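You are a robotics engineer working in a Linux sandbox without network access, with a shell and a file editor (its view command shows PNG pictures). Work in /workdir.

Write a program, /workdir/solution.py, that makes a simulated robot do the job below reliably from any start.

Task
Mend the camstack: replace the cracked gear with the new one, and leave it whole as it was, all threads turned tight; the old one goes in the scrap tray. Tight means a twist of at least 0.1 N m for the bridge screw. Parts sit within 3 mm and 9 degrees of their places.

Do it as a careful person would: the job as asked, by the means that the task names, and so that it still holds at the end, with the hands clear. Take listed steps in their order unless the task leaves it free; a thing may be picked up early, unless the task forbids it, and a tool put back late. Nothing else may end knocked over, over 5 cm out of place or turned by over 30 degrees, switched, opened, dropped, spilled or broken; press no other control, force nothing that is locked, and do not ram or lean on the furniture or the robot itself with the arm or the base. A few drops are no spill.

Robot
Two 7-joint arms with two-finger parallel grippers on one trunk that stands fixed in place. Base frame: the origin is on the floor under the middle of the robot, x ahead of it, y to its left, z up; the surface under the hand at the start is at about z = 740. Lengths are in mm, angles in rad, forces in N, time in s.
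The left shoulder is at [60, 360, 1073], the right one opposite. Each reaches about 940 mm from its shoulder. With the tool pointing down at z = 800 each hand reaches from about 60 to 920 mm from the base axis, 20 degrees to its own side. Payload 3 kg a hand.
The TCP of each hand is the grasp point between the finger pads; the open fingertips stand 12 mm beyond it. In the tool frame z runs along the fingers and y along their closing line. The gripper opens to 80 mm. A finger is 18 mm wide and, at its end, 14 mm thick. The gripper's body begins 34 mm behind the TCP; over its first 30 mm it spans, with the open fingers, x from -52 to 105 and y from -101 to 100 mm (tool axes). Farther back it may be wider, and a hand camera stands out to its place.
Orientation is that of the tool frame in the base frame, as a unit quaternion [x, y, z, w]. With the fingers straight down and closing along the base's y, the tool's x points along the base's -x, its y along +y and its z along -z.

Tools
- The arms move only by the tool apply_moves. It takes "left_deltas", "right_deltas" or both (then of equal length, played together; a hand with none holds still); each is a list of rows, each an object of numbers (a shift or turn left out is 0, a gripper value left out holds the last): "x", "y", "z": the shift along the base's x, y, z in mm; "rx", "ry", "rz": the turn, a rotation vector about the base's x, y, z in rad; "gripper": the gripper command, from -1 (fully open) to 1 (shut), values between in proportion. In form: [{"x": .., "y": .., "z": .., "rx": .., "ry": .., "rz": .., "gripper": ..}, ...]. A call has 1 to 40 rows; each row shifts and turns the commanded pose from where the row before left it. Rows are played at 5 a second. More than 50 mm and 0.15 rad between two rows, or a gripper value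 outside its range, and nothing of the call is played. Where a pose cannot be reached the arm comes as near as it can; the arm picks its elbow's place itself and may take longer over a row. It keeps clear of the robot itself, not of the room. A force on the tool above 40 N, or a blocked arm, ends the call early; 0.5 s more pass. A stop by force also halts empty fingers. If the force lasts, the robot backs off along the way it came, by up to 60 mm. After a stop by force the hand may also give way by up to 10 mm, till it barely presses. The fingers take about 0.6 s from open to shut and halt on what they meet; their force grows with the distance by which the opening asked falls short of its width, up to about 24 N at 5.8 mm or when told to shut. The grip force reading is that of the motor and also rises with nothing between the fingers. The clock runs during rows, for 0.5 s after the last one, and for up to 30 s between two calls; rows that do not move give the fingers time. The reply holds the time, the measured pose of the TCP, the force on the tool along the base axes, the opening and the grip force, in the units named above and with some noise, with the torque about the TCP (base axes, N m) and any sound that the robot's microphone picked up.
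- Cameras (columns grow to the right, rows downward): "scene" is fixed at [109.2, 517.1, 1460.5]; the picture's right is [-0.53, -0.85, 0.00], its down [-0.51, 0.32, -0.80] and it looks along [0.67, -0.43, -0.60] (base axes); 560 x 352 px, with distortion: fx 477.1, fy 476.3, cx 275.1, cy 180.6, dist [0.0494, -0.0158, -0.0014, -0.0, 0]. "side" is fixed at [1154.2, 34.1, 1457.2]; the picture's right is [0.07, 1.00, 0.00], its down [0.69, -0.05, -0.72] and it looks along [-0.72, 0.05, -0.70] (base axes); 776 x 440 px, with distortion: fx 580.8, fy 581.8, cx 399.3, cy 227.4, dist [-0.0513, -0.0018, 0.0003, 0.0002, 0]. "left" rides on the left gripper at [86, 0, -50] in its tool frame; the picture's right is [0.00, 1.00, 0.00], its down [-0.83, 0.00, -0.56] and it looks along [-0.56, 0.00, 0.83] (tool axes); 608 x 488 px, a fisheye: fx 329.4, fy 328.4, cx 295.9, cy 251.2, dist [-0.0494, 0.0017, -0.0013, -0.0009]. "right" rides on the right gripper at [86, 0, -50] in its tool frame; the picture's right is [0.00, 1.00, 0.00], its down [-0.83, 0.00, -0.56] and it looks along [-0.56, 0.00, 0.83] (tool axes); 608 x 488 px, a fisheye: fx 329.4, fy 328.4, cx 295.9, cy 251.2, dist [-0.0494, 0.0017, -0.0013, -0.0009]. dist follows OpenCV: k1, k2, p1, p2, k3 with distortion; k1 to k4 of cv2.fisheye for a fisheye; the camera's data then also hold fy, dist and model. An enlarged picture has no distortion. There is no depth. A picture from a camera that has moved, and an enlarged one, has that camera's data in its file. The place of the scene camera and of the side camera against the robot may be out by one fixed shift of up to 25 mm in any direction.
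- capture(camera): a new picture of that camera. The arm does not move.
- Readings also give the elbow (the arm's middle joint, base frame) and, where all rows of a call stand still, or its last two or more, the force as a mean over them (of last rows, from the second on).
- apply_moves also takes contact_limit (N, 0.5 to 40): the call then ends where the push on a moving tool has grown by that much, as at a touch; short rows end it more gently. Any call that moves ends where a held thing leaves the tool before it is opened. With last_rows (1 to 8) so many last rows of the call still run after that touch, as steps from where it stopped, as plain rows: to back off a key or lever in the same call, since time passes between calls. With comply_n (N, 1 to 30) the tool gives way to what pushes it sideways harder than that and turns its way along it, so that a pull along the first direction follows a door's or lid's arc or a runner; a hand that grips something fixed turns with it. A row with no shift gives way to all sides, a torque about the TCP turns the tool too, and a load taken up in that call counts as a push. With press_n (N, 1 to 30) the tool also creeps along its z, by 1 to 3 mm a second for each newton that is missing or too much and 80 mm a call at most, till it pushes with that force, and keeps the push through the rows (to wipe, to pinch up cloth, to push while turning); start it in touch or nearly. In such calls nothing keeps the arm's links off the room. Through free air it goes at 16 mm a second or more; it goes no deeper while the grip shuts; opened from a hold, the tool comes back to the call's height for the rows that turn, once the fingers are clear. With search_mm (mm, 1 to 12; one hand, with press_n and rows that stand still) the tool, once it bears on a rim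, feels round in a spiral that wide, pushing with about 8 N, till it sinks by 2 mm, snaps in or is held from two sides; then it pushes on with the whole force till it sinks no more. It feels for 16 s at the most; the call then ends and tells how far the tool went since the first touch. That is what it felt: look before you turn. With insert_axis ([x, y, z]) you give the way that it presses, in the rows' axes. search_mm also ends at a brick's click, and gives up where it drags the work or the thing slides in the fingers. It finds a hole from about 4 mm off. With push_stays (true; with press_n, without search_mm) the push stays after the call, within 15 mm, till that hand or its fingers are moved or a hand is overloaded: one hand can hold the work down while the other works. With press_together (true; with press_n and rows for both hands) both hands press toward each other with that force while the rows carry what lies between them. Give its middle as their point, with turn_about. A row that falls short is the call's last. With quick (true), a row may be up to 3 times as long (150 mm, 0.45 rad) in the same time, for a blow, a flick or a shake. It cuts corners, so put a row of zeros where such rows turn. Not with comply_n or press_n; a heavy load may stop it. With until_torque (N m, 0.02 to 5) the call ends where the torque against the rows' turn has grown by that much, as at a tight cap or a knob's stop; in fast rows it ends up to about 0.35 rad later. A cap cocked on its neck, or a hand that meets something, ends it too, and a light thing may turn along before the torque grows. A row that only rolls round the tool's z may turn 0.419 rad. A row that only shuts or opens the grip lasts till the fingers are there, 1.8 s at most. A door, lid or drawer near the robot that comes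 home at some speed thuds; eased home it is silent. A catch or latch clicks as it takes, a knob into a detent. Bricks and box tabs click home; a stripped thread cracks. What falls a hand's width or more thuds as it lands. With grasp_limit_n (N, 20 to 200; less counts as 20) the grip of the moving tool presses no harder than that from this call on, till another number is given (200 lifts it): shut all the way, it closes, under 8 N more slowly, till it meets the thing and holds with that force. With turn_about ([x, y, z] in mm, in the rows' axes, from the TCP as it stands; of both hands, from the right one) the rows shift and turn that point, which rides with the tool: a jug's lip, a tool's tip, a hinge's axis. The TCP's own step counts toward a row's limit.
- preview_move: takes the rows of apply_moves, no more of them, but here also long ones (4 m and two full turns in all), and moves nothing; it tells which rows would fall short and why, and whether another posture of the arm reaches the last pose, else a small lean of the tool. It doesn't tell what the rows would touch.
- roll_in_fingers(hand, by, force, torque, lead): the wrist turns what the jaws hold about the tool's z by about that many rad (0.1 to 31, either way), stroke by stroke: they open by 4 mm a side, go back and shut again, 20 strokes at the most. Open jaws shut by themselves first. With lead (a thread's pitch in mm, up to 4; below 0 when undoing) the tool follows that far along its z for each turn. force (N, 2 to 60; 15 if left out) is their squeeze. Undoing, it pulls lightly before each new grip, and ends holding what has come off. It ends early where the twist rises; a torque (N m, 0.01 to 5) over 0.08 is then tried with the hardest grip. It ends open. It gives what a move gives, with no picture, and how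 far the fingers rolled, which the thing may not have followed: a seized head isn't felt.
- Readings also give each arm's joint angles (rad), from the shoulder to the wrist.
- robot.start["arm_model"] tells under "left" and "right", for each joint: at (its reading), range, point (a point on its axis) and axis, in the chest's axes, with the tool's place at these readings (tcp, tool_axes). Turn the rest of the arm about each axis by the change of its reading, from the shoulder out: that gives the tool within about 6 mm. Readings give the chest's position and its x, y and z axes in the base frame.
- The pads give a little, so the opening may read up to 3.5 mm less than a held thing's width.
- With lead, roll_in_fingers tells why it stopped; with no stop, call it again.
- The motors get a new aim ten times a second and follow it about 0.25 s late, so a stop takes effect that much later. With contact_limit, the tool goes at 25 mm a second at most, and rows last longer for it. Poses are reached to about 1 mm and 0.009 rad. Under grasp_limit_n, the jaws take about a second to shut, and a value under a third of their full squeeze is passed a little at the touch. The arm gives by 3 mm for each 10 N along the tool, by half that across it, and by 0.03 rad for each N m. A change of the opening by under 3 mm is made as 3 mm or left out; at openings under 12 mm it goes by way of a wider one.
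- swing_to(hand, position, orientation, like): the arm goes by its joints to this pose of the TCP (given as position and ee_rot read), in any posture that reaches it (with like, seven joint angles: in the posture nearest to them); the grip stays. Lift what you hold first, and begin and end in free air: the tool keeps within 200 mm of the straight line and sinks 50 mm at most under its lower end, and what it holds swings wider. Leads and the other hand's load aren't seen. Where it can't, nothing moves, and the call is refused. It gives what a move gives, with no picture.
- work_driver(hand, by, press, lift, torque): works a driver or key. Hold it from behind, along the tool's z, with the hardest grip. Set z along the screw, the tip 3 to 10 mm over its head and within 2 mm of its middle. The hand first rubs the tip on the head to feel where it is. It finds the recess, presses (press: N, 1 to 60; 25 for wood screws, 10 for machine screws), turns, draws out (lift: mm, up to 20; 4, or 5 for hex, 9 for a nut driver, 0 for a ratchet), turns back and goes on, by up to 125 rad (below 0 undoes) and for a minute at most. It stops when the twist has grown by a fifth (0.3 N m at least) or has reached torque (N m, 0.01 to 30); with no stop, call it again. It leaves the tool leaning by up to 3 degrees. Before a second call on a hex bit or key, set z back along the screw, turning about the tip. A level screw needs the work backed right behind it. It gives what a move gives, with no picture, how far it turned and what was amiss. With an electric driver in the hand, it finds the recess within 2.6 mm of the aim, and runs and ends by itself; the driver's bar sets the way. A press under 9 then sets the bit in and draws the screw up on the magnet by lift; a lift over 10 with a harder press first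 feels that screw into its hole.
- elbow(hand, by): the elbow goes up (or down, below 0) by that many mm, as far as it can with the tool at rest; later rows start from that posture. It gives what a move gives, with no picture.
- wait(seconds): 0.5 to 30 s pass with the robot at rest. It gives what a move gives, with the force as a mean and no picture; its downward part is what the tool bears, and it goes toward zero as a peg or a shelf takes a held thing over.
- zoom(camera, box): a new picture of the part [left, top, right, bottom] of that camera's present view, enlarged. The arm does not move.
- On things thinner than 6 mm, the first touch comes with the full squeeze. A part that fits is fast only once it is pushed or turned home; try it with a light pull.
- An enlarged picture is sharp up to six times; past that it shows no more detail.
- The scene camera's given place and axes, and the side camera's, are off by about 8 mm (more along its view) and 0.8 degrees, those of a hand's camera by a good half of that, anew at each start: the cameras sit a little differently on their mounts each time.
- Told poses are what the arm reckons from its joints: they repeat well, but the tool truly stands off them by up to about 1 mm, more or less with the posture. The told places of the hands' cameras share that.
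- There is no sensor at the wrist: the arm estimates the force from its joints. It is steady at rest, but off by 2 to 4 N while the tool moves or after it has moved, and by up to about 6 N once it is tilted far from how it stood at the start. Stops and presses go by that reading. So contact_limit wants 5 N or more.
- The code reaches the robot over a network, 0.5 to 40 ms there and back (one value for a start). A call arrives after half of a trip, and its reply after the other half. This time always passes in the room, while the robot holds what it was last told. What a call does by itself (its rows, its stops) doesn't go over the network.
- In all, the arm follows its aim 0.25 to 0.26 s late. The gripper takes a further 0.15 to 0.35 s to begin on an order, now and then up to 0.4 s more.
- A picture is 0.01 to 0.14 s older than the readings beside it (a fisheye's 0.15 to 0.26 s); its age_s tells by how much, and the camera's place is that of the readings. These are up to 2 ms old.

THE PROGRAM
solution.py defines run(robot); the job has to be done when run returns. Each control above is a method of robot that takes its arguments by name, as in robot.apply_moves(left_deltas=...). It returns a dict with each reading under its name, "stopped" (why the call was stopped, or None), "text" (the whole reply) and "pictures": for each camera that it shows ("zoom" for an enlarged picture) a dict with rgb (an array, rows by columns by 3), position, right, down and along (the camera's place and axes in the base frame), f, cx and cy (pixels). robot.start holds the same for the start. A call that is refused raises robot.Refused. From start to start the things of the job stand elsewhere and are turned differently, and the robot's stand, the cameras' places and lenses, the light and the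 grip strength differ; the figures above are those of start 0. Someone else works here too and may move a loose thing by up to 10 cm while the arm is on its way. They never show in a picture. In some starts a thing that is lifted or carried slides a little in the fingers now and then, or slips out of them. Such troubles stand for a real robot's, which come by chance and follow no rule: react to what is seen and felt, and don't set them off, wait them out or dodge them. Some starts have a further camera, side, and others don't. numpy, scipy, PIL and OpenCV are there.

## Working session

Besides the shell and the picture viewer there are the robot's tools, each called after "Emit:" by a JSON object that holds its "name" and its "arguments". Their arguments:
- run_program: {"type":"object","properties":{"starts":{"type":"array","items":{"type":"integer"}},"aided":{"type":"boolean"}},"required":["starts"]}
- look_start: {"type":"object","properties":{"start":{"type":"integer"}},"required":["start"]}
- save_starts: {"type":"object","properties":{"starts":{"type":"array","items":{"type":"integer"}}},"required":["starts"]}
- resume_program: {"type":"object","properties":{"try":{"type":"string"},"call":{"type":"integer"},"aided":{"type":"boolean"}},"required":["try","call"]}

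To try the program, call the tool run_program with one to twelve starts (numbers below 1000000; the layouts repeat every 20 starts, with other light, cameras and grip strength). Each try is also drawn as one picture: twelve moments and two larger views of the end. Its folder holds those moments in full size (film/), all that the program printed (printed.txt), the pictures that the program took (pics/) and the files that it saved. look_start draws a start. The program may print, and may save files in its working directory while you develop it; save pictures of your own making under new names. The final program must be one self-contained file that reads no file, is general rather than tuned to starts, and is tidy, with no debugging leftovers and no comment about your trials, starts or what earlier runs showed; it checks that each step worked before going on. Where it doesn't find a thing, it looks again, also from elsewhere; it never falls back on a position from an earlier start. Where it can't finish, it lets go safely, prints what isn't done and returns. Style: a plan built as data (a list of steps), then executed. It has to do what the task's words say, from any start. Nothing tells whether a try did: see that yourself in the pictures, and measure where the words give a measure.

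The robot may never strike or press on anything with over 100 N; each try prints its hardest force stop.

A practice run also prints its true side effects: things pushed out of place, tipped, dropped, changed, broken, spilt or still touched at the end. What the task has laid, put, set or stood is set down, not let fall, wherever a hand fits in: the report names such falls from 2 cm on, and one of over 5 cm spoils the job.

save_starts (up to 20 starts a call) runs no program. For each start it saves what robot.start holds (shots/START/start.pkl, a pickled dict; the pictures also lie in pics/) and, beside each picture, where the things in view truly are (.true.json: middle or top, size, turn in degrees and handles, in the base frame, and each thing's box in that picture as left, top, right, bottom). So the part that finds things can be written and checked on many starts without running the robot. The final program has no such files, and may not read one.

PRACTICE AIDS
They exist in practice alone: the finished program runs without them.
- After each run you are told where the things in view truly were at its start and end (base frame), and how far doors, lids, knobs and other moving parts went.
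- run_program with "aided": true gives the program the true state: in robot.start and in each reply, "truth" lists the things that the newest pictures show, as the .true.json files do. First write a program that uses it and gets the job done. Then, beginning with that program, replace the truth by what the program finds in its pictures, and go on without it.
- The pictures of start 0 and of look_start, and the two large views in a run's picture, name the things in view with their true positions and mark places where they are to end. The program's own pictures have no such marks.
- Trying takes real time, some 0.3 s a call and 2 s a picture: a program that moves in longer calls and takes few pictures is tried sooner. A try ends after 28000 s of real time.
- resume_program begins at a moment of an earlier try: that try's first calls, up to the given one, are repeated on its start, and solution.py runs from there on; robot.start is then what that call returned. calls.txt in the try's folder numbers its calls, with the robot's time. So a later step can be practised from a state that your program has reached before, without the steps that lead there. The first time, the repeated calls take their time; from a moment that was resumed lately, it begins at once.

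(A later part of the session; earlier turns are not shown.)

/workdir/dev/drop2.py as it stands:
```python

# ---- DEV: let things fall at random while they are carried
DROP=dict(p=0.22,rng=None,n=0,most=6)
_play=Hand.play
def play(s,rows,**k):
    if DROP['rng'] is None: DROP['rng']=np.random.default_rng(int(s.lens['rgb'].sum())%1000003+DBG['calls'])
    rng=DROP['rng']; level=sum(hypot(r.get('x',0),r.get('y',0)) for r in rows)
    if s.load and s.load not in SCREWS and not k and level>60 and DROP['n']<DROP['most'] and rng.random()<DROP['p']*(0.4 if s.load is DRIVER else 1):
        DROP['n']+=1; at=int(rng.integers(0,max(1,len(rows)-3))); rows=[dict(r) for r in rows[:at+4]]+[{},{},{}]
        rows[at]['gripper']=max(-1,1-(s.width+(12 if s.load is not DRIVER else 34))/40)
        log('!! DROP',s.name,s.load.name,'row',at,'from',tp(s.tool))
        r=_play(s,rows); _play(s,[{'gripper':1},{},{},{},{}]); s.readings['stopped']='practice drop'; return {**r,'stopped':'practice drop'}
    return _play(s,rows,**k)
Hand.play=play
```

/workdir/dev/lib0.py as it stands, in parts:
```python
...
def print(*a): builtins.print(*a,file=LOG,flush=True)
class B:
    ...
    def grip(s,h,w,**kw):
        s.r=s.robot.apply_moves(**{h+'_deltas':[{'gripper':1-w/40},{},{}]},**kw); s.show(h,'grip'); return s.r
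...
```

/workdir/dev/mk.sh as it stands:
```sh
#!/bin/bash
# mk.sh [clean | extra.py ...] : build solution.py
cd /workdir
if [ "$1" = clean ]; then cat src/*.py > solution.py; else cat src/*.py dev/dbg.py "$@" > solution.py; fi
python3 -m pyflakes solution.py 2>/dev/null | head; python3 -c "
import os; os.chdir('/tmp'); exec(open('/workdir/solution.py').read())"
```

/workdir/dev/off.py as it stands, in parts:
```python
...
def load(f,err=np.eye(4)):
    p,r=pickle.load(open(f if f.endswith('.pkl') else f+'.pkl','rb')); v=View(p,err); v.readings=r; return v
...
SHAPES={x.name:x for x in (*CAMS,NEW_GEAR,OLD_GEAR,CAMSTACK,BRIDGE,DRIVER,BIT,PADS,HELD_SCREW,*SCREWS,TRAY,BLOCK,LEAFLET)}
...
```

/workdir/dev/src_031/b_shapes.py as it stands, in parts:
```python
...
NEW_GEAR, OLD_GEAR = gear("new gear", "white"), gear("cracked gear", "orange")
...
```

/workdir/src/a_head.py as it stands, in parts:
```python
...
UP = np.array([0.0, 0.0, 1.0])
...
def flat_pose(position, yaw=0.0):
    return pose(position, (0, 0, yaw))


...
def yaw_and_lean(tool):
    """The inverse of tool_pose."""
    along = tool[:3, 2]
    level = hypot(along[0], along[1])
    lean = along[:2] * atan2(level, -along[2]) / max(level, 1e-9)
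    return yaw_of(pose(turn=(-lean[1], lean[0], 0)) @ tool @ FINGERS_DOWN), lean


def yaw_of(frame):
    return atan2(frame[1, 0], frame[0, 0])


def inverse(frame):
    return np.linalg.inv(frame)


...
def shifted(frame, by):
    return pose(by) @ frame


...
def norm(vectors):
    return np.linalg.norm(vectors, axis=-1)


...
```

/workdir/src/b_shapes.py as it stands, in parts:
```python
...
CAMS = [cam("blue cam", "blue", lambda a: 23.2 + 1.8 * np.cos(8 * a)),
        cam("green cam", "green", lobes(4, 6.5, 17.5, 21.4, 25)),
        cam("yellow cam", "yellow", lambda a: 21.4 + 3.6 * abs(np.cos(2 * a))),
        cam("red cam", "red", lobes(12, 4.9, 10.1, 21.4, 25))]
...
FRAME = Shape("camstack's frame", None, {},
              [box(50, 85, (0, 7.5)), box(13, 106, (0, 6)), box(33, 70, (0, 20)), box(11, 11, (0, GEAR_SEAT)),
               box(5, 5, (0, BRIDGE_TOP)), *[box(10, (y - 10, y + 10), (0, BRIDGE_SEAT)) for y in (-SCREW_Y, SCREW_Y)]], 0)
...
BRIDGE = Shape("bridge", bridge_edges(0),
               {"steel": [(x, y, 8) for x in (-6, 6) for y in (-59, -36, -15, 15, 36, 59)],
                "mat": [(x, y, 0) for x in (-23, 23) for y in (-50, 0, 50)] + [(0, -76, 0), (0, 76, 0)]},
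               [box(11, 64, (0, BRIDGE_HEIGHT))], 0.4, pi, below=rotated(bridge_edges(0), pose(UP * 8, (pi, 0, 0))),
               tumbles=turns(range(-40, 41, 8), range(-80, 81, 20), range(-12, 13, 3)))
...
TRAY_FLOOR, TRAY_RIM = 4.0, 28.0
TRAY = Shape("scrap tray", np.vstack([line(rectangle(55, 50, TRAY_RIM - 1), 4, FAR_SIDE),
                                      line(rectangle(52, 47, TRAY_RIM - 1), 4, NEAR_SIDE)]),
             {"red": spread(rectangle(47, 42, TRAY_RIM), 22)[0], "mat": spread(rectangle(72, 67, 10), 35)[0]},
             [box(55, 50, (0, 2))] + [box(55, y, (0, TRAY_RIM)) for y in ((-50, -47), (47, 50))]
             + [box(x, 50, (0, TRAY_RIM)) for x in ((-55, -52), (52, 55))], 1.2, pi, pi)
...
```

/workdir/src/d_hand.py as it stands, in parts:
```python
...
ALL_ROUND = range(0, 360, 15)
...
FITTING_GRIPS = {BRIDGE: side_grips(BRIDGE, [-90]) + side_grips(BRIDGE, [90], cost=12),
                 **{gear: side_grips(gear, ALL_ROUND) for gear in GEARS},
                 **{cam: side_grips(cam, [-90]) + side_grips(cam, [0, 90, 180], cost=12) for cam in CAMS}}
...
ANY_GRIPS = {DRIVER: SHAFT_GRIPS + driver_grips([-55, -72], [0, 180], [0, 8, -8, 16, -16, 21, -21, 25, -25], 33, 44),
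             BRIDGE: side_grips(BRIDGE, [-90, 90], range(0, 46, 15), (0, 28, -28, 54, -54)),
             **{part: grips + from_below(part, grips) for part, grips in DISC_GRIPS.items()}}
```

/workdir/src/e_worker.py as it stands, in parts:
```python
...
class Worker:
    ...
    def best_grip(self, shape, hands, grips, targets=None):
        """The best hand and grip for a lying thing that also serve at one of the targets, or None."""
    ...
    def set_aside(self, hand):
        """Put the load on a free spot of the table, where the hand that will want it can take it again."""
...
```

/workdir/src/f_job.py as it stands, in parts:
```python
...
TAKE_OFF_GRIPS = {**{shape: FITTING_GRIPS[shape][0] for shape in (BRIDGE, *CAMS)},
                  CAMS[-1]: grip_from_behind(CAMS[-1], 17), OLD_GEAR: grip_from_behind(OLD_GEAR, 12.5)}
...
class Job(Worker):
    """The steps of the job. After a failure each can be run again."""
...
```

```bash
cd /workdir && cat > dev/fake.py <<'E'
# offline planning: restore a saved state with a robot that does not move
exec(open('/workdir/dev/off.py').read())
SHAPES[FRAME.name]=FRAME
def tp(F):
    y,l=yaw_and_lean(F); return '(%.0f %.0f %.0f y%.0f l%.0f)'%(*F[:3,3],np.degrees(y),np.degrees(norm(l)))
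def pp(F): return '(%.0f %.0f %.0f y%.0f%s)'%(*F[:3,3],np.degrees(yaw_of(F)),' flip' if F[2,2]<0 else '')
def restore(d,n):
    ST=pickle.load(open(f'/workdir/runs/{d}/state{n:02d}.pkl','rb'))
    class R: pass
    R.start=pickle.load(open('/workdir/shots/0/start.pkl','rb'))
    job=Job(R); job.table=ST['table']; job.places.update({SHAPES[k]:v for k,v in ST['places'].items()}); vars(job).update(ST['extra'])
    return job
def hold(job,hand,shape,grip,tool=None):
    tool=job.places[shape]@grip.tool if tool is None else tool
    hand.readings[hand.name+'_position']=tool[:3,3]; hand.readings[hand.name+'_ee_rot']=Rotation.from_matrix(tool[:3,:3]).as_quat(); hand.readings[hand.name+'_grip_width']=grip.width
    hand.load,hand.grip,hand.held=shape,grip,inverse(grip.tool); job.places.pop(shape,None)
E
cat > /tmp/t.py <<'E'
exec(open('/workdir/dev/fake.py').read())
import time
for s in range(12):
    j=restore(f'032_start{s}',14); t=time.time()
    def put(hand,target): j.places[hand.load]=target; hand.load=None
    j.put=put
    hold(j,j.left,OLD_GEAR,TAKE_OFF_GRIPS[OLD_GEAR])
    try: j.set_aside(j.left)
    except Failed as e: print(e); continue
    floor = shifted(j.places[TRAY], UP * TRAY_FLOOR)
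    T=[floor @ flat_pose((0, 0, 0), yaw) @ side for yaw in np.radians(ALL_ROUND) for side in (OLD_GEAR.lying, OLD_GEAR.flip)]
    t1=time.time()-t; t=time.time(); c=j.best_grip(OLD_GEAR,j.hands,ANY_GRIPS[OLD_GEAR],T); t2=time.time()-t
    n=j.best_grip(NEW_GEAR,[j.left],FITTING_GRIPS[NEW_GEAR])
    print(s,pp(j.places[OLD_GEAR]),'%.1fs'%t1,'tray',pp(j.places[TRAY]),c and c[0].name+tp(j.places[OLD_GEAR]@c[1].tool),'%.1fs'%t2,'new',pp(j.places[NEW_GEAR]),bool(n),[bool(j.best_grip(p,[j.left],FITTING_GRIPS[p][:1])) for p in (*CAMS,BRIDGE)])
E
python3 /tmp/t.py
```

```text
0 (540 0 740 y0) 0.0s tray (547 -173 740 y-52) right(540 0 759 y75 l0) 1.4s new (720 -88 740 y34) False [True, True, True, True, True]
1 (520 -120 740 y-0) 0.8s tray (674 -286 740 y17) right(520 -120 760 y75 l0) 1.4s new (623 -98 740 y9) True [True, True, True, True, True]
2 (540 -20 740 y0) 0.1s tray (630 -201 740 y0) right(540 -20 760 y75 l0) 1.4s new (635 -12 740 y-11) True [True, True, True, True, False]
3 (480 40 740 y-0) 0.2s tray (555 -120 740 y49) right(480 40 760 y90 l0) 1.4s new (749 -123 740 y22) False [True, True, False, True, True]
4 (540 20 740 y0) 0.0s tray (547 -187 740 y-82) right(540 20 760 y90 l0) 1.4s new (679 -72 740 y-31) True [True, True, True, True, True]
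5 (460 -100 740 y0) 0.8s tray (678 -165 740 y30) right(460 -100 759 y75 l0) 1.4s new (587 -45 740 y44) True [True, True, True, False, True]
6 (560 0 740 y23) 0.1s tray (614 -211 740 y-77) right(560 0 760 y83 l0) 1.5s new (757 -130 740 y-17) False [True, True, True, True, True]
7 (540 -40 740 y0) 0.2s tray (598 -208 740 y-81) right(540 -40 760 y75 l0) 1.4s new (731 -91 740 y23) False [True, True, True, True, True]
8 (540 20 740 y-0) 0.0s tray (794 -102 740 y67) right(540 20 759 y90 l0) 1.4s new (615 110 740 y17) True [True, True, True, True, True]
9 (520 0 740 y45) 0.0s tray (610 -224 740 y-61) right(520 0 760 y90 l0) 1.4s new (603 -85 740 y-21) True [True, True, True, True, True]
10 (540 0 740 y-0) 0.0s tray (700 -169 740 y-80) right(540 0 760 y75 l0) 1.4s new (819 -109 740 y-1) False [True, True, True, True, False]
11 (460 -100 740 y0) 0.9s tray (580 -66 740 y31) right(460 -100 759 y75 l0) 1.5s new (824 5 740 y33) False [True, False, True, True, True]
```

```bash
cd /workdir && cat >> dev/dbg.py <<'E'
def print(*a):
    if str(a[0]).startswith(('Not done','The camstack')): builtins.print(str(a[0])[:90])
E
dev/mk.sh dev/drop2.py
```

```text
(no output)
```

Emit:
{"name": "run_program", "arguments": {"starts": [8,9,10,11,12,13,14,15,16,17,18,19], "aided": true}}

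```text
start 8: the program ran to its end; ended at 1170 s after 457 calls; force stops 0; side effects: none; picture: runs/033_start8/film.png
truly, at the start (base frame, mm): new gear middle [614.0, 110.0, 747.0], turned -73.0 degrees; red zigzag cam middle [780.0, 100.0, 783.0], turned -90.0 degrees; yellow scallop cam middle [780.0, 100.0, 794.0], turned -90.0 degrees; green blind hem cam middle [780.0, 100.0, 805.0], turned -90.0 degrees; blue wave cam middle [780.0, 100.0, 816.0], turned -90.0 degrees; bearing bridge middle [780.0, 100.0, 827.0], turned -90.0 degrees; bridge screw middle [780.0, 152.0, 826.0], turned -90.0 degrees; bridge screw middle [780.0, 48.0, 826.0], turned -90.0 degrees; cracked gear middle [780.0, 100.0, 771.0], turned -90.0 degrees; scrap top [794.0, -102.0, 744.0], turned -111.0 degrees; scrap tray middle [794.0, -102.0, 754.0], turned -111.0 degrees; cross screwdriver middle [902.0, -134.0, 755.0], turned 95.0 degrees
truly, at the end (base frame, mm): new gear middle [780.0, 100.0, 771.0], turned -88.0 degrees; red zigzag cam middle [780.0, 100.0, 784.0], turned -90.0 degrees; yellow scallop cam middle [780.0, 100.0, 795.0], turned -90.0 degrees; green blind hem cam middle [780.0, 100.0, 806.0], turned -90.0 degrees; blue wave cam middle [714.0, 216.0, 746.0], turned -90.0 degrees; bearing bridge middle [620.0, 221.0, 744.0], turned -44.0 degrees; bridge screw middle [790.0, 422.0, 751.0], turned 88.0 degrees; bridge screw middle [750.0, 421.0, 751.0], turned 83.0 degrees; cracked gear middle [541.0, 21.0, 747.0], turned -90.0 degrees; scrap top [794.0, -102.0, 744.0], turned -111.0 degrees; cross screwdriver middle [619.0, -277.0, 755.0], turned 90.0 degrees; screw block middle [771.0, 421.0, 745.0], turned 0.0 degrees
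Not done: put on the blue cam; put on the bridge; put in the left screw; run in the left s

start 9: the program ran to its end; ended at 642 s after 242 calls; force stops 0; side effects: none; picture: runs/033_start9/film.png
truly, at the start (base frame, mm): new gear middle [604.0, -88.0, 747.0], turned -32.0 degrees; red zigzag cam middle [730.0, 50.0, 783.0], turned -90.0 degrees; yellow scallop cam middle [730.0, 50.0, 794.0], turned -90.0 degrees; green blind hem cam middle [730.0, 50.0, 805.0], turned -90.0 degrees; blue wave cam middle [730.0, 50.0, 816.0], turned -90.0 degrees; bearing bridge middle [730.0, 50.0, 827.0], turned -90.0 degrees; bridge screw middle [730.0, 102.0, 826.0], turned -90.0 degrees; bridge screw middle [730.0, -2.0, 826.0], turned -90.0 degrees; cracked gear middle [730.0, 50.0, 771.0], turned -90.0 degrees; scrap top [611.0, -230.0, 744.0], turned -58.0 degrees; scrap tray middle [611.0, -230.0, 754.0], turned -58.0 degrees; cross screwdriver middle [832.0, -245.0, 755.0], turned 79.0 degrees; screw block middle [720.0, 370.0, 745.0], turned 0.0 degrees
truly, at the end (base frame, mm): new gear middle [604.0, -88.0, 747.0], turned -32.0 degrees; red zigzag cam middle [730.0, 50.0, 783.0], turned -90.0 degrees; yellow scallop cam middle [730.0, 50.0, 794.0], turned -90.0 degrees; green blind hem cam middle [730.0, 50.0, 805.0], turned -90.0 degrees; blue wave cam middle [730.0, 50.0, 816.0], turned -90.0 degrees; bearing bridge middle [730.0, 50.0, 827.0], turned -90.0 degrees; bridge screw middle [739.0, 371.0, 751.0], turned 67.0 degrees; bridge screw middle [728.0, 249.0, 744.0], turned -35.0 degrees; cracked gear middle [730.0, 50.0, 771.0], turned -90.0 degrees; scrap top [611.0, -230.0, 744.0], turned -58.0 degrees; cross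 screwdriver middle [661.0, -318.0, 748.0], turned 43.0 degrees; scrap tray middle [611.0, -230.0, 754.0], turned -58.0 degrees; screw block middle [721.0, 370.0, 745.0], turned 0.0 degrees
Not done: take out the right screw; take off the bridge; take off the blue cam; take off t

start 10: the program ran to its end; ended at 1943 s after 733 calls; force stops 0; side effects: none; picture: runs/033_start10/film.png
truly, at the start (base frame, mm): new gear middle [816.0, -107.0, 747.0], turned 168.0 degrees; red zigzag cam middle [780.0, 50.0, 783.0], turned -90.0 degrees; yellow scallop cam middle [780.0, 50.0, 794.0], turned -90.0 degrees; green blind hem cam middle [780.0, 50.0, 805.0], turned -90.0 degrees; blue wave cam middle [780.0, 50.0, 816.0], turned -90.0 degrees; bearing bridge middle [780.0, 50.0, 827.0], turned -90.0 degrees; bridge screw middle [780.0, 102.0, 826.0], turned -90.0 degrees; bridge screw middle [780.0, -2.0, 826.0], turned -90.0 degrees; cracked gear middle [780.0, 50.0, 771.0], turned -90.0 degrees; scrap top [701.0, -169.0, 744.0], turned -80.0 degrees; scrap tray middle [701.0, -169.0, 754.0], turned -80.0 degrees
truly, at the end (base frame, mm): new gear middle [780.0, 50.0, 771.0], turned -180.0 degrees; red zigzag cam middle [780.0, 50.0, 784.0], turned -90.0 degrees; yellow scallop cam middle [780.0, 50.0, 795.0], turned -90.0 degrees; green blind hem cam middle [780.0, 50.0, 806.0], turned -90.0 degrees; blue wave cam middle [780.0, 50.0, 817.0], turned -90.0 degrees; bearing bridge middle [780.0, 50.0, 827.0], turned -89.0 degrees; bridge screw middle [780.0, 102.0, 826.0], turned -169.0 degrees; bridge screw middle [780.0, -2.0, 826.0], turned -116.0 degrees; cracked gear middle [697.0, -169.0, 751.0], turned 100.0 degrees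; scrap top [701.0, -170.0, 744.0], turned -79.0 degrees; screw block middle [773.0, 370.0, 745.0], turned 0.0 degrees; scrap tray middle [701.0, -170.0, 754.0], turned -79.0 degrees
The camstack is mended.

start 11: the program ran to its end; ended at 1207 s after 426 calls; force stops 0; side effects: none; picture: runs/033_start11/film.png
truly, at the start (base frame, mm): new gear middle [822.0, 5.0, 747.0], turned -57.0 degrees; red zigzag cam middle [680.0, 100.0, 783.0], turned -90.0 degrees; yellow scallop cam middle [680.0, 100.0, 794.0], turned -90.0 degrees; green blind hem cam middle [680.0, 100.0, 805.0], turned -90.0 degrees; blue wave cam middle [680.0, 100.0, 816.0], turned -90.0 degrees; bearing bridge middle [680.0, 100.0, 827.0], turned -90.0 degrees; bridge screw middle [680.0, 152.0, 826.0], turned -90.0 degrees; bridge screw middle [680.0, 48.0, 826.0], turned -90.0 degrees; cracked gear middle [680.0, 100.0, 771.0], turned -90.0 degrees; scrap top [577.0, -69.0, 744.0], turned 30.0 degrees; scrap tray middle [577.0, -69.0, 754.0], turned 30.0 degrees; cross screwdriver middle [758.0, -147.0, 755.0], turned 53.0 degrees; screw block middle [670.0, 420.0, 745.0], turned 0.0 degrees
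truly, at the end (base frame, mm): new gear middle [680.0, 100.0, 771.0], turned -90.0 degrees; red zigzag cam middle [680.0, 100.0, 784.0], turned -90.0 degrees; yellow scallop cam middle [620.0, 247.0, 757.0], turned -90.0 degrees; green blind hem cam middle [695.0, 272.0, 746.0], turned -36.0 degrees; blue wave cam middle [610.0, 244.0, 746.0], turned -67.0 degrees; bearing bridge middle [520.0, 220.0, 744.0], turned -89.0 degrees; bridge screw middle [691.0, 420.0, 751.0], turned 92.0 degrees; bridge screw middle [652.0, 419.0, 751.0], turned -74.0 degrees; cracked gear middle [500.0, 20.0, 747.0], turned -67.0 degrees; scrap top [577.0, -69.0, 744.0], turned 30.0 degrees; cross screwdriver middle [618.0, -279.0, 755.0], turned 90.0 degrees; screw block middle [672.0, 420.0, 745.0], turned 0.0 degrees
Not done: put on the yellow cam; put on the green cam; put on the blue cam; put on the bri

start 12: the program ran to its end; ended at 902 s after 363 calls; force stops 0; side effects: cs cam blue on the floor; picture: runs/033_start12/film.png
truly, at the start (base frame, mm): new gear middle [537.0, 26.0, 747.0], turned -105.0 degrees; red zigzag cam middle [730.0, 50.0, 783.0], turned -90.0 degrees; yellow scallop cam middle [730.0, 50.0, 794.0], turned -90.0 degrees; green blind hem cam middle [730.0, 50.0, 805.0], turned -90.0 degrees; blue wave cam middle [730.0, 50.0, 816.0], turned -90.0 degrees; bearing bridge middle [730.0, 50.0, 827.0], turned -90.0 degrees; bridge screw middle [730.0, 102.0, 826.0], turned -90.0 degrees; bridge screw middle [730.0, -2.0, 826.0], turned -90.0 degrees; cracked gear middle [730.0, 50.0, 771.0], turned -90.0 degrees; scrap top [634.0, -139.0, 744.0], turned -171.0 degrees; scrap tray middle [634.0, -139.0, 754.0], turned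 -171.0 degrees; cross screwdriver middle [749.0, -214.0, 755.0], turned 95.0 degrees; screw block middle [720.0, 370.0, 745.0], turned 0.0 degrees
truly, at the end (base frame, mm): new gear middle [730.0, 50.0, 771.0], turned -92.0 degrees; red zigzag cam middle [730.0, 50.0, 784.0], turned -89.0 degrees; yellow scallop cam middle [730.0, 50.0, 795.0], turned -90.0 degrees; green blind hem cam middle [730.0, 50.0, 806.0], turned -89.0 degrees; blue wave cam middle [985.0, 213.0, 23.0], turned -156.0 degrees; bearing bridge middle [560.0, 181.0, 744.0], turned -90.0 degrees; bridge screw middle [741.0, 370.0, 751.0], turned 87.0 degrees; bridge screw middle [701.0, 370.0, 751.0], turned 70.0 degrees; cracked gear middle [481.0, -59.0, 747.0], turned -91.0 degrees; scrap top [635.0, -141.0, 744.0], turned -170.0 degrees; screw block middle [722.0, 370.0, 745.0], turned 0.0 degrees; cross screwdriver middle [555.0, -94.0, 756.0], turned 82.0 degrees; scrap tray middle [635.0, -141.0, 754.0], turned -170.0 degrees
Not done: put on the blue cam; put on the bridge; put in the left screw; run in the left s

start 13: the program ran to its end; ended at 1403 s after 509 calls; force stops 0; side effects: none; picture: runs/033_start13/film.png
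truly, at the start (base frame, mm): new gear middle [835.0, 86.0, 747.0], turned -17.0 degrees; red zigzag cam middle [730.0, 50.0, 783.0], turned -90.0 degrees; yellow scallop cam middle [730.0, 50.0, 794.0], turned -90.0 degrees; green blind hem cam middle [730.0, 50.0, 805.0], turned -90.0 degrees; blue wave cam middle [730.0, 50.0, 816.0], turned -90.0 degrees; bearing bridge middle [730.0, 50.0, 827.0], turned -90.0 degrees; bridge screw middle [730.0, 102.0, 826.0], turned -90.0 degrees; bridge screw middle [730.0, -2.0, 826.0], turned -90.0 degrees; cracked gear middle [730.0, 50.0, 771.0], turned -90.0 degrees; scrap top [646.0, -129.0, 744.0], turned 148.0 degrees; screw block middle [720.0, 370.0, 745.0], turned 0.0 degrees; scrap tray middle [646.0, -129.0, 754.0], turned 148.0 degrees
truly, at the end (base frame, mm): new gear middle [730.0, 50.0, 771.0], turned 90.0 degrees; red zigzag cam middle [730.0, 50.0, 784.0], turned -90.0 degrees; yellow scallop cam middle [622.0, 37.0, 746.0], turned -41.0 degrees; green blind hem cam middle [600.0, 261.0, 746.0], turned -90.0 degrees; blue wave cam middle [532.0, 150.0, 746.0], turned -74.0 degrees; bearing bridge middle [625.0, 133.0, 744.0], turned -91.0 degrees; bridge screw middle [742.0, 370.0, 751.0], turned 89.0 degrees; bridge screw middle [701.0, 371.0, 751.0], turned 74.0 degrees; cracked gear middle [541.0, -20.0, 747.0], turned -91.0 degrees; scrap top [646.0, -129.0, 744.0], turned 148.0 degrees; cross screwdriver middle [618.0, -278.0, 755.0], turned 136.0 degrees; screw block middle [722.0, 370.0, 745.0], turned 0.0 degrees; scrap tray middle [646.0, -129.0, 754.0], turned 148.0 degrees
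Not done: put on the yellow cam; put on the green cam; put on the blue cam; put on the bri

start 14: the program ran to its end; ended at 1461 s after 427 calls; force stops 0; side effects: none; picture: runs/033_start14/film.png
truly, at the start (base frame, mm): new gear middle [785.0, 225.0, 747.0], turned 36.0 degrees; red zigzag cam middle [730.0, 100.0, 783.0], turned -90.0 degrees; yellow scallop cam middle [730.0, 100.0, 794.0], turned -90.0 degrees; green blind hem cam middle [730.0, 100.0, 805.0], turned -90.0 degrees; blue wave cam middle [730.0, 100.0, 816.0], turned -90.0 degrees; bearing bridge middle [730.0, 100.0, 827.0], turned -90.0 degrees; bridge screw middle [730.0, 152.0, 826.0], turned -90.0 degrees; bridge screw middle [730.0, 48.0, 826.0], turned -90.0 degrees; cracked gear middle [730.0, 100.0, 771.0], turned -90.0 degrees; scrap top [593.0, -115.0, 744.0], turned -96.0 degrees; cross screwdriver middle [748.0, -217.0, 755.0], turned 87.0 degrees; scrap tray middle [593.0, -115.0, 754.0], turned -96.0 degrees
truly, at the end (base frame, mm): new gear middle [785.0, 225.0, 747.0], turned 36.0 degrees; red zigzag cam middle [730.0, 100.0, 783.0], turned -90.0 degrees; yellow scallop cam middle [730.0, 100.0, 794.0], turned -90.0 degrees; green blind hem cam middle [730.0, 100.0, 805.0], turned -90.0 degrees; blue wave cam middle [730.0, 100.0, 816.0], turned -90.0 degrees; bearing bridge middle [617.0, 177.0, 751.0], turned -90.0 degrees; bridge screw middle [741.0, 420.0, 751.0], turned 99.0 degrees; bridge screw middle [702.0, 420.0, 751.0], turned 93.0 degrees; cracked gear middle [730.0, 100.0, 771.0], turned -90.0 degrees; scrap top [593.0, -115.0, 744.0], turned -96.0 degrees; cross screwdriver middle [620.0, -277.0, 755.0], turned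 44.0 degrees; screw block middle [722.0, 420.0, 745.0], turned 0.0 degrees; scrap tray middle [593.0, -115.0, 754.0], turned -96.0 degrees
Not done: take off the bridge; take off the blue cam; take off the green cam; take off the

start 15: the program ran to its end; ended at 1893 s after 678 calls; force stops 1, the hardest at 83 N; side effects: none; picture: runs/033_start15/film.png
truly, at the start (base frame, mm): new gear middle [843.0, 67.0, 747.0], turned -180.0 degrees; red zigzag cam middle [730.0, 100.0, 783.0], turned -90.0 degrees; yellow scallop cam middle [730.0, 100.0, 794.0], turned -90.0 degrees; green blind hem cam middle [730.0, 100.0, 805.0], turned -90.0 degrees; blue wave cam middle [730.0, 100.0, 816.0], turned -90.0 degrees; bearing bridge middle [730.0, 100.0, 827.0], turned -90.0 degrees; bridge screw middle [730.0, 152.0, 826.0], turned -90.0 degrees; bridge screw middle [730.0, 48.0, 826.0], turned -90.0 degrees; cracked gear middle [730.0, 100.0, 771.0], turned -90.0 degrees; scrap top [598.0, 2.0, 744.0], turned 130.0 degrees; cross screwdriver middle [760.0, -105.0, 755.0], turned 90.0 degrees; scrap tray middle [598.0, 2.0, 754.0], turned 130.0 degrees; screw block middle [720.0, 420.0, 745.0], turned 0.0 degrees
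truly, at the end (base frame, mm): new gear middle [730.0, 100.0, 771.0], turned 178.0 degrees; red zigzag cam middle [730.0, 100.0, 784.0], turned -91.0 degrees; yellow scallop cam middle [730.0, 100.0, 795.0], turned -90.0 degrees; green blind hem cam middle [730.0, 100.0, 806.0], turned -90.0 degrees; blue wave cam middle [730.0, 101.0, 817.0], turned 90.0 degrees; bearing bridge middle [729.0, 100.0, 827.0], turned -91.0 degrees; bridge screw middle [730.0, 152.0, 826.0], turned -112.0 degrees; bridge screw middle [730.0, 48.0, 826.0], turned 161.0 degrees; cracked gear middle [600.0, 4.0, 751.0], turned -97.0 degrees; scrap top [598.0, 2.0, 744.0], turned 130.0 degrees; screw block middle [721.0, 421.0, 745.0], turned 1.0 degrees
The camstack is mended.

start 16: the program ran to its end; ended at 1093 s after 440 calls; force stops 0; side effects: none; picture: runs/033_start16/film.png
truly, at the start (base frame, mm): new gear middle [799.0, 10.0, 747.0], turned 137.0 degrees; red zigzag cam middle [680.0, 100.0, 783.0], turned -90.0 degrees; yellow scallop cam middle [680.0, 100.0, 794.0], turned -90.0 degrees; green blind hem cam middle [680.0, 100.0, 805.0], turned -90.0 degrees; blue wave cam middle [680.0, 100.0, 816.0], turned -90.0 degrees; bearing bridge middle [680.0, 100.0, 827.0], turned -90.0 degrees; bridge screw middle [680.0, 152.0, 826.0], turned -90.0 degrees; bridge screw middle [680.0, 48.0, 826.0], turned -90.0 degrees; cracked gear middle [680.0, 100.0, 771.0], turned -90.0 degrees; scrap top [686.0, -144.0, 744.0], turned -109.0 degrees; scrap tray middle [686.0, -144.0, 754.0], turned -109.0 degrees; screw block middle [670.0, 420.0, 745.0], turned 0.0 degrees
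truly, at the end (base frame, mm): new gear middle [818.0, 8.0, 747.0], turned 137.0 degrees; red zigzag cam middle [680.0, 100.0, 783.0], turned -90.0 degrees; yellow scallop cam middle [680.0, 100.0, 794.0], turned -90.0 degrees; green blind hem cam middle [680.0, 100.0, 805.0], turned -90.0 degrees; blue wave cam middle [680.0, 100.0, 816.0], turned -90.0 degrees; bearing bridge middle [680.0, 100.0, 827.0], turned -90.0 degrees; bridge screw middle [680.0, 152.0, 827.0], turned 81.0 degrees; bridge screw middle [680.0, 48.0, 826.0], turned -90.0 degrees; cracked gear middle [680.0, 100.0, 771.0], turned -90.0 degrees; scrap top [686.0, -145.0, 744.0], turned -109.0 degrees; screw block middle [670.0, 420.0, 745.0], turned 0.0 degrees
Not done: loosen the right screw; take out the left screw; take out the right screw; take

start 17: the program ran to its end; ended at 1807 s after 644 calls; force stops 0; side effects: none; picture: runs/033_start17/film.png
truly, at the start (base frame, mm): new gear middle [596.0, 0.0, 747.0], turned 115.0 degrees; red zigzag cam middle [680.0, 100.0, 783.0], turned -90.0 degrees; yellow scallop cam middle [680.0, 100.0, 794.0], turned -90.0 degrees; green blind hem cam middle [680.0, 100.0, 805.0], turned -90.0 degrees; blue wave cam middle [680.0, 100.0, 816.0], turned -90.0 degrees; bearing bridge middle [680.0, 100.0, 827.0], turned -90.0 degrees; bridge screw middle [680.0, 152.0, 826.0], turned -90.0 degrees; bridge screw middle [680.0, 48.0, 826.0], turned -90.0 degrees; cracked gear middle [680.0, 100.0, 771.0], turned -90.0 degrees; scrap top [621.0, -144.0, 744.0], turned 165.0 degrees; scrap tray middle [621.0, -144.0, 754.0], turned 165.0 degrees; screw block middle [670.0, 420.0, 745.0], turned 0.0 degrees; cross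 screwdriver middle [813.0, -182.0, 755.0], turned 64.0 degrees; leaflet middle [947.0, 205.0, 873.0], turned -81.0 degrees
truly, at the end (base frame, mm): new gear middle [680.0, 100.0, 771.0], turned 90.0 degrees; red zigzag cam middle [680.0, 100.0, 784.0], turned -90.0 degrees; yellow scallop cam middle [680.0, 100.0, 795.0], turned -90.0 degrees; green blind hem cam middle [680.0, 100.0, 806.0], turned -90.0 degrees; blue wave cam middle [680.0, 100.0, 817.0], turned -90.0 degrees; bearing bridge middle [680.0, 101.0, 827.0], turned -90.0 degrees; bridge screw middle [680.0, 152.0, 826.0], turned -111.0 degrees; bridge screw middle [680.0, 48.0, 826.0], turned 69.0 degrees; cracked gear middle [624.0, -140.0, 751.0], turned -148.0 degrees; scrap top [621.0, -144.0, 744.0], turned 165.0 degrees; screw block middle [672.0, 420.0, 745.0], turned 0.0 degrees; scrap tray middle [621.0, -144.0, 754.0], turned 165.0 degrees
The camstack is mended.

start 18: the program ran to its end; ended at 732 s after 268 calls; force stops 0; side effects: cs gear is still touched; picture: runs/033_start18/film.png
truly, at the start (base frame, mm): new gear middle [789.0, -43.0, 747.0], turned -124.0 degrees; red zigzag cam middle [680.0, 0.0, 783.0], turned -90.0 degrees; yellow scallop cam middle [680.0, 0.0, 794.0], turned -90.0 degrees; green blind hem cam middle [680.0, 0.0, 805.0], turned -90.0 degrees; blue wave cam middle [680.0, 0.0, 816.0], turned -90.0 degrees; bearing bridge middle [680.0, 0.0, 827.0], turned -90.0 degrees; bridge screw middle [680.0, 52.0, 826.0], turned -90.0 degrees; bridge screw middle [680.0, -52.0, 826.0], turned -90.0 degrees; cracked gear middle [680.0, 0.0, 771.0], turned -90.0 degrees; scrap top [571.0, -204.0, 744.0], turned -90.0 degrees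; screw block middle [670.0, 320.0, 745.0], turned 0.0 degrees; scrap tray middle [571.0, -204.0, 754.0], turned -90.0 degrees; cross screwdriver middle [788.0, -210.0, 755.0], turned 86.0 degrees
truly, at the end (base frame, mm): new gear middle [480.0, -399.0, 1052.0], turned 131.0 degrees; red zigzag cam middle [481.0, 260.0, 746.0], turned 179.0 degrees; yellow scallop cam middle [460.0, 19.0, 746.0], turned -90.0 degrees; green blind hem cam middle [560.0, 20.0, 746.0], turned -67.0 degrees; blue wave cam middle [600.0, 140.0, 746.0], turned -67.0 degrees; bearing bridge middle [521.0, 139.0, 744.0], turned -90.0 degrees; bridge screw middle [690.0, 321.0, 751.0], turned 102.0 degrees; bridge screw middle [651.0, 320.0, 751.0], turned 88.0 degrees; cracked gear middle [541.0, -81.0, 747.0], turned -90.0 degrees; scrap top [571.0, -204.0, 744.0], turned -90.0 degrees; cross screwdriver middle [641.0, -297.0, 755.0], turned 68.0 degrees; screw block middle [671.0, 320.0, 745.0], turned 0.0 degrees; scrap tray middle [571.0, -204.0, 754.0], turned -90.0 degrees
Not done: put on the new gear; put on the red cam; put on the yellow cam; put on the green

start 19: the program ran to its end; ended at 1425 s after 538 calls; force stops 0; side effects: none; picture: runs/033_start19/film.png
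truly, at the start (base frame, mm): new gear middle [741.0, -91.0, 747.0], turned 180.0 degrees; red zigzag cam middle [680.0, 100.0, 783.0], turned -90.0 degrees; yellow scallop cam middle [680.0, 100.0, 794.0], turned -90.0 degrees; green blind hem cam middle [680.0, 100.0, 805.0], turned -90.0 degrees; blue wave cam middle [680.0, 100.0, 816.0], turned -90.0 degrees; bearing bridge middle [680.0, 100.0, 827.0], turned -90.0 degrees; bridge screw middle [680.0, 152.0, 826.0], turned -90.0 degrees; bridge screw middle [680.0, 48.0, 826.0], turned -90.0 degrees; cracked gear middle [680.0, 100.0, 771.0], turned -90.0 degrees; scrap top [528.0, 14.0, 744.0], turned -128.0 degrees; scrap tray middle [528.0, 14.0, 754.0], turned -128.0 degrees; cross screwdriver middle [711.0, -243.0, 755.0], turned 76.0 degrees; screw block middle [670.0, 420.0, 745.0], turned 0.0 degrees
truly, at the end (base frame, mm): new gear middle [680.0, 100.0, 771.0], turned -180.0 degrees; red zigzag cam middle [680.0, 100.0, 784.0], turned -92.0 degrees; yellow scallop cam middle [680.0, 100.0, 795.0], turned -180.0 degrees; green blind hem cam middle [642.0, -97.0, 746.0], turned 104.0 degrees; blue wave cam middle [601.0, 240.0, 746.0], turned -67.0 degrees; bearing bridge middle [520.0, 240.0, 744.0], turned -89.0 degrees; bridge screw middle [691.0, 421.0, 751.0], turned -41.0 degrees; bridge screw middle [651.0, 420.0, 751.0], turned 107.0 degrees; cracked gear middle [459.0, -80.0, 747.0], turned -90.0 degrees; scrap top [527.0, 13.0, 744.0], turned -127.0 degrees; cross screwdriver middle [618.0, -279.0, 755.0], turned 91.0 degrees; screw block middle [672.0, 420.0, 745.0], turned 0.0 degrees
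Not done: put on the green cam; put on the blue cam; put on the bridge; put in the left sc
```

```bash
cd /workdir; for s in 8 9 11 12 13 14 16 18 19; do echo "--- $s"; grep -E '!! ' runs/033_start$s/log.txt | sed 's/ t [0-9.]*$//' | cut -c1-150 | uniq -c | head -30; done
```

```text
--- 8
      1 !! DROP left yellow cam row 2 from (779.5 99.9 872.0 y-90.5 l0.1)
      1 !! FAILED take off the yellow cam : the yellow cam has left the fingers
      1 !! DROP left blue cam row 0 from (680.1 278.9 871.3 y-89.8 l0.1)
      1 !! FAILED put on the blue cam : the blue cam has left the fingers
      1 !! FAILED put on the blue cam : the left hand did not get to its aim (it fell short)
      3 !! FAILED put on the blue cam : the blue cam is not where it was
      1 !! FAILED put on the blue cam : the left hand did not get to its aim (it fell short)
      4 !! FAILED put on the blue cam : the blue cam is not where it was
--- 9
      1 !! FAILED loosen the left screw : the screwdriver has left the fingers
      1 !! FAILED take out the right screw : the right screw has left the fingers
--- 11
      1 !! DROP left green cam row 2 from (680.3 98.3 871.2 y-89.8 l0.4)
      1 !! FAILED take off the green cam : the green cam has left the fingers
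      1 !! DROP left yellow cam row 1 from (580.0 339.3 870.9 y-89.5 l0.2)
      1 !! FAILED put on the yellow cam : the yellow cam has left the fingers
      9 !! FAILED put on the yellow cam : the yellow cam is not where it was
--- 12
      1 !! DROP right screwdriver row 0 from (560.0 -19.4 949.7 y-70.1 l90.0)
      1 !! FAILED take out the left screw : the screwdriver has left the fingers
      1 !! DROP left blue cam row 0 from (730.3 49.0 870.9 y-89.8 l0.3)
      1 !! FAILED take off the blue cam : the blue cam has left the fingers
      1 !! DROP left blue cam row 0 from (551.7 1.3 950.5 y20.1 l89.4)
      1 !! FAILED put on the blue cam : the blue cam has left the fingers
--- 13
      1 !! DROP left bridge row 2 from (729.1 49.2 868.8 y-90.1 l0.2)
      1 !! FAILED take off the bridge : the bridge has left the fingers
      1 !! DROP left new gear row 0 from (480.3 259.5 874.5 y-60.1 l0.4)
      1 !! FAILED put on the new gear : the new gear has left the fingers
      1 !! DROP left new gear row 1 from (536.5 223.6 873.8 y-102.3 l0.1)
      1 !! FAILED put on the new gear : the new gear has left the fingers
      2 !! FAILED put on the red cam : the fingers did not get hold of the red cam
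      1 !! DROP left yellow cam row 2 from (539.7 79.8 872.2 y-90.3 l0.1)
      1 !! FAILED put on the yellow cam : the yellow cam has left the fingers
      9 !! FAILED put on the yellow cam : the yellow cam is not where it was
--- 14
      1 !! DROP left bridge row 2 from (730.6 100.1 869.0 y-89.7 l0.2)
      1 !! FAILED take off the bridge : the bridge has left the fingers
      8 !! FAILED take off the bridge : the bridge first had to be drawn clear
--- 16
      1 !! DROP left screwdriver row 0 from (679.8 154.4 1032.4 y-67.3 l1.3)
      1 !! FAILED loosen the right screw : the screwdriver has left the fingers
--- 18
     10 !! FAILED put on the new gear : there is no room for the new gear
     10 !! FAILED lay down what the hands hold : there is no room for the new gear
--- 19
      1 !! DROP left green cam row 1 from (680.4 100.8 872.5 y-89.7 l0.3)
      1 !! FAILED take off the green cam : the green cam has left the fingers
      1 !! DROP right green cam row 2 from (558.6 114.5 871.1 y45.3 l0.4)
      1 !! FAILED take off the green cam : the green cam has left the fingers
      1 !! FAILED take off the green cam : the green cam first had to be drawn clear
      1 !! DROP left yellow cam row 0 from (680.0 99.9 871.1 y-89.7 l0.4)
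      1 !! FAILED take off the yellow cam : the yellow cam has left the fingers
      1 !! FAILED take off the yellow cam : the fingers did not get hold of the yellow cam
      1 !! DROP left yellow cam row 0 from (553.1 0.6 949.4 y19.8 l90.4)
      1 !! FAILED put on the yellow cam : the yellow cam has left the fingers
      1 !! DROP left green cam row 0 from (620.4 -61.2 871.8 y-89.2 l0.0)
      1 !! FAILED put on the green cam : the green cam has left the fingers
      9 !! FAILED put on the green cam : the green cam is not where it was
```

```bash
cd /workdir && for s in 10 15 17; do echo "--- $s"; grep -E '!! |STOP' runs/033_start$s/log.txt | sed 's/ t [0-9.]*$//' | cut -c1-250 | uniq -c | head -30; done
```

```text
--- 10
      1 !! DROP left bridge row 1 from (780.2 47.5 869.7 y-91.2 l0.3)
      1       #183 l mv (620.3 180.2 869.2 y-91.1 l0.1) err [-0.1  0.4  0. ] 0.1 w 0.0 F [-0.1, -1.2, -0.3] q [ 0.   0.4  0.3  2.1 -0.2  0.7 -1.2] STOP practice drop
      1 !! FAILED take off the bridge : the bridge has left the fingers
      1 !! DROP left bridge row 0 from (716.1 175.9 869.4 y-97.1 l0.2)
      1       #217 l mv (626.6 233.6 869.9 y-97.1 l0.1) err [0.3 0.1 0.2] 0.4 w 0.0 F [-1.1, -1.8, -1.0] q [ 0.1  0.4  0.1  2.1 -0.1  0.7 -1.4] STOP practice drop
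      1 !! FAILED take off the bridge : the bridge has left the fingers
      1 !! DROP left bridge row 0 from (679.0 172.7 869.4 y-91.5 l0.3)
      1       #428 l mv (621.3 208.0 869.8 y-91.5 l0.4) err [ 0.2  0.1 -0. ] 0.2 w 0.0 F [-0.2, -1.0, -3.9] q [ 0.6  0.4 -0.3  2.1  0.2  0.7 -1.5] STOP practice drop
      1 !! FAILED put on the bridge : the bridge has left the fingers
      1 !! DROP right screwdriver row 15 from (603.2 -266.8 937.0 y134.6 l3.9)
      1       #563 r mv (560.0 -20.0 950.0 y-70.0 l90.0) err [  23.2 -123.5   -6.7] 110.5 w 0.0 F [0.2, -0.1, -0.8] q [ 0.4  0.3 -0.2  2.1  0.9  1.1 -0.9] STOP practice drop
      1 !! FAILED tighten the left screw : the screwdriver has left the fingers
      1 !! DROP left screwdriver row 2 from (557.8 -16.9 1033.5 y-70.0 l0.5)
      1       #591 l mv (779.9 77.1 1025.1 y-66.5 l0.0) err [0.1 0.2 0.6] 0.2 w 0.0 F [0.3, -0.1, -2.2] q [ 0.4  0.9 -0.1  0.9  0.1  1.4 -0.8] STOP practice drop
      1 !! FAILED tighten the left screw : the screwdriver has left the fingers
      1 !! DROP right cracked gear row 3 from (519.0 22.3 874.2 y89.9 l0.2)
      1       #690 r mv (697.2 -169.6 874.5 y55.0 l0.1) err [0.1 0.1 0.2] 0.3 w 0.0 F [0.3, -0.4, 0.0] q [ 0.1  0.6  0.2  1.8 -0.2  0.8 -0.6] STOP practice drop
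      1 !! FAILED put the cracked gear in the scrap tray : the cracked gear has left the fingers
--- 15
      1 !! DROP left screwdriver row 0 from (728.4 48.6 1033.3 y-76.4 l1.5)
      1       #67 l mv (559.0 -17.6 1038.1 y-70.2 l1.4) err [33.3 13.2 -1. ] 1.4 w 0.0 F [-1.7, 0.1, 1.3] q [ 0.3  0.3  0.3  1.7 -0.1  1.1 -0.6] STOP practice drop
      1 !! FAILED take out the left screw : the screwdriver has left the fingers
      1 !! DROP left green cam row 3 from (728.6 98.0 871.3 y-90.2 l0.3)
      1       #189 l mv (479.8 160.1 871.2 y-90.2 l0.3) err [-0.  -0.1 -0.1] 0.1 w 0.0 F [-1.0, 0.6, 0.6] q [-0.   0.1  0.4  2.5 -0.1  0.5 -1. ] STOP practice drop
      1 !! FAILED take off the green cam : the green cam has left the fingers
      1 !! DROP right green cam row 0 from (551.1 133.1 875.4 y96.0 l5.7)
      1       #206 r mv (499.9 79.8 874.6 y96.0 l14.9) err [-0.3  0.  -0.6] 0.1 w 0.0 F [0.2, -2.1, 1.8] q [ 0.4  0.6  0.4  1.8 -0.5  1.1 -0.5] STOP practice drop
      1 !! FAILED take off the green cam : the green cam has left the fingers
      1 !! DROP left new gear row 4 from (841.4 65.1 873.2 y179.9 l25.0)
      1       #273 l mv (520.0 340.3 873.4 y-134.4 l25.1) err [ 64.  -55.3  -0.2] 9.2 w 0.0 F [0.3, -1.2, -1.4] q [ 0.8  0.3 -0.7  2.4 -0.6  0.2 -1.7] STOP practice drop
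      1 !! FAILED put on the new gear : the new gear has left the fingers
      1 !! FAILED put on the blue cam : the blue cam is not where it was
      1 !! DROP left blue cam row 2 from (631.8 254.2 871.7 y-112.6 l0.3)
      1       #359 l mv (728.6 98.8 871.6 y-89.9 l0.3) err [ 0.1 -0.2 -0.1] 0.3 w 0.0 F [0.3, 1.6, 1.1] q [ 0.8  0.8 -0.5  1.5  0.4  1.  -1.4] STOP practice drop
      1 !! FAILED put on the blue cam : the blue cam has left the fingers
      4 !! FAILED put on the blue cam : the blue cam is not where it was
--- 17
      1 !! DROP left yellow cam row 2 from (680.2 99.9 871.8 y-89.6 l0.4)
      1       #213 l mv (459.7 99.6 871.2 y-89.6 l0.4) err [-0.1 -0.5  0.2] 0.3 w 0.0 F [2.0, 2.5, 0.8] q [ 0.1  0.2  0.5  2.5 -0.1  0.5 -0.9] STOP practice drop
      1 !! FAILED take off the yellow cam : the yellow cam has left the fingers
      1 !! DROP left red cam row 4 from (673.2 99.6 874.0 y-179.8 l39.8)
      1       #231 l mv (455.8 335.0 873.6 y-133.9 l39.8) err [ 43.3 -47.2   0.3] 9.2 w 0.0 F [3.1, -1.0, 3.7] q [ 0.5  0.1 -0.3  2.6 -1.6  0.5 -0.8] STOP practice drop
      1 !! FAILED take off the red cam : the red cam has left the fingers
      1 !! DROP left bridge row 2 from (520.1 221.3 869.0 y-89.5 l0.3)
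      1       #361 l mv (680.0 98.6 869.0 y-89.7 l0.3) err [ 0.7 -0.3 -0.1] 0.2 w 0.0 F [1.8, 2.2, 2.5] q [ 0.6  0.6 -0.3  1.7  0.2  0.8 -1.3] STOP practice drop
      1 !! FAILED put on the bridge : the bridge has left the fingers
      1 !! DROP left bridge row 2 from (469.7 128.7 869.1 y-95.2 l0.3)
      1       #391 l mv (679.7 99.1 869.4 y-89.8 l0.3) err [ 0.  -0.1  0.2] 0.3 w 0.0 F [1.3, 0.4, 2.0] q [ 0.8  0.7 -0.5  1.7  0.4  0.8 -1.4] STOP practice drop
      1 !! FAILED put on the bridge : the bridge has left the fingers
```

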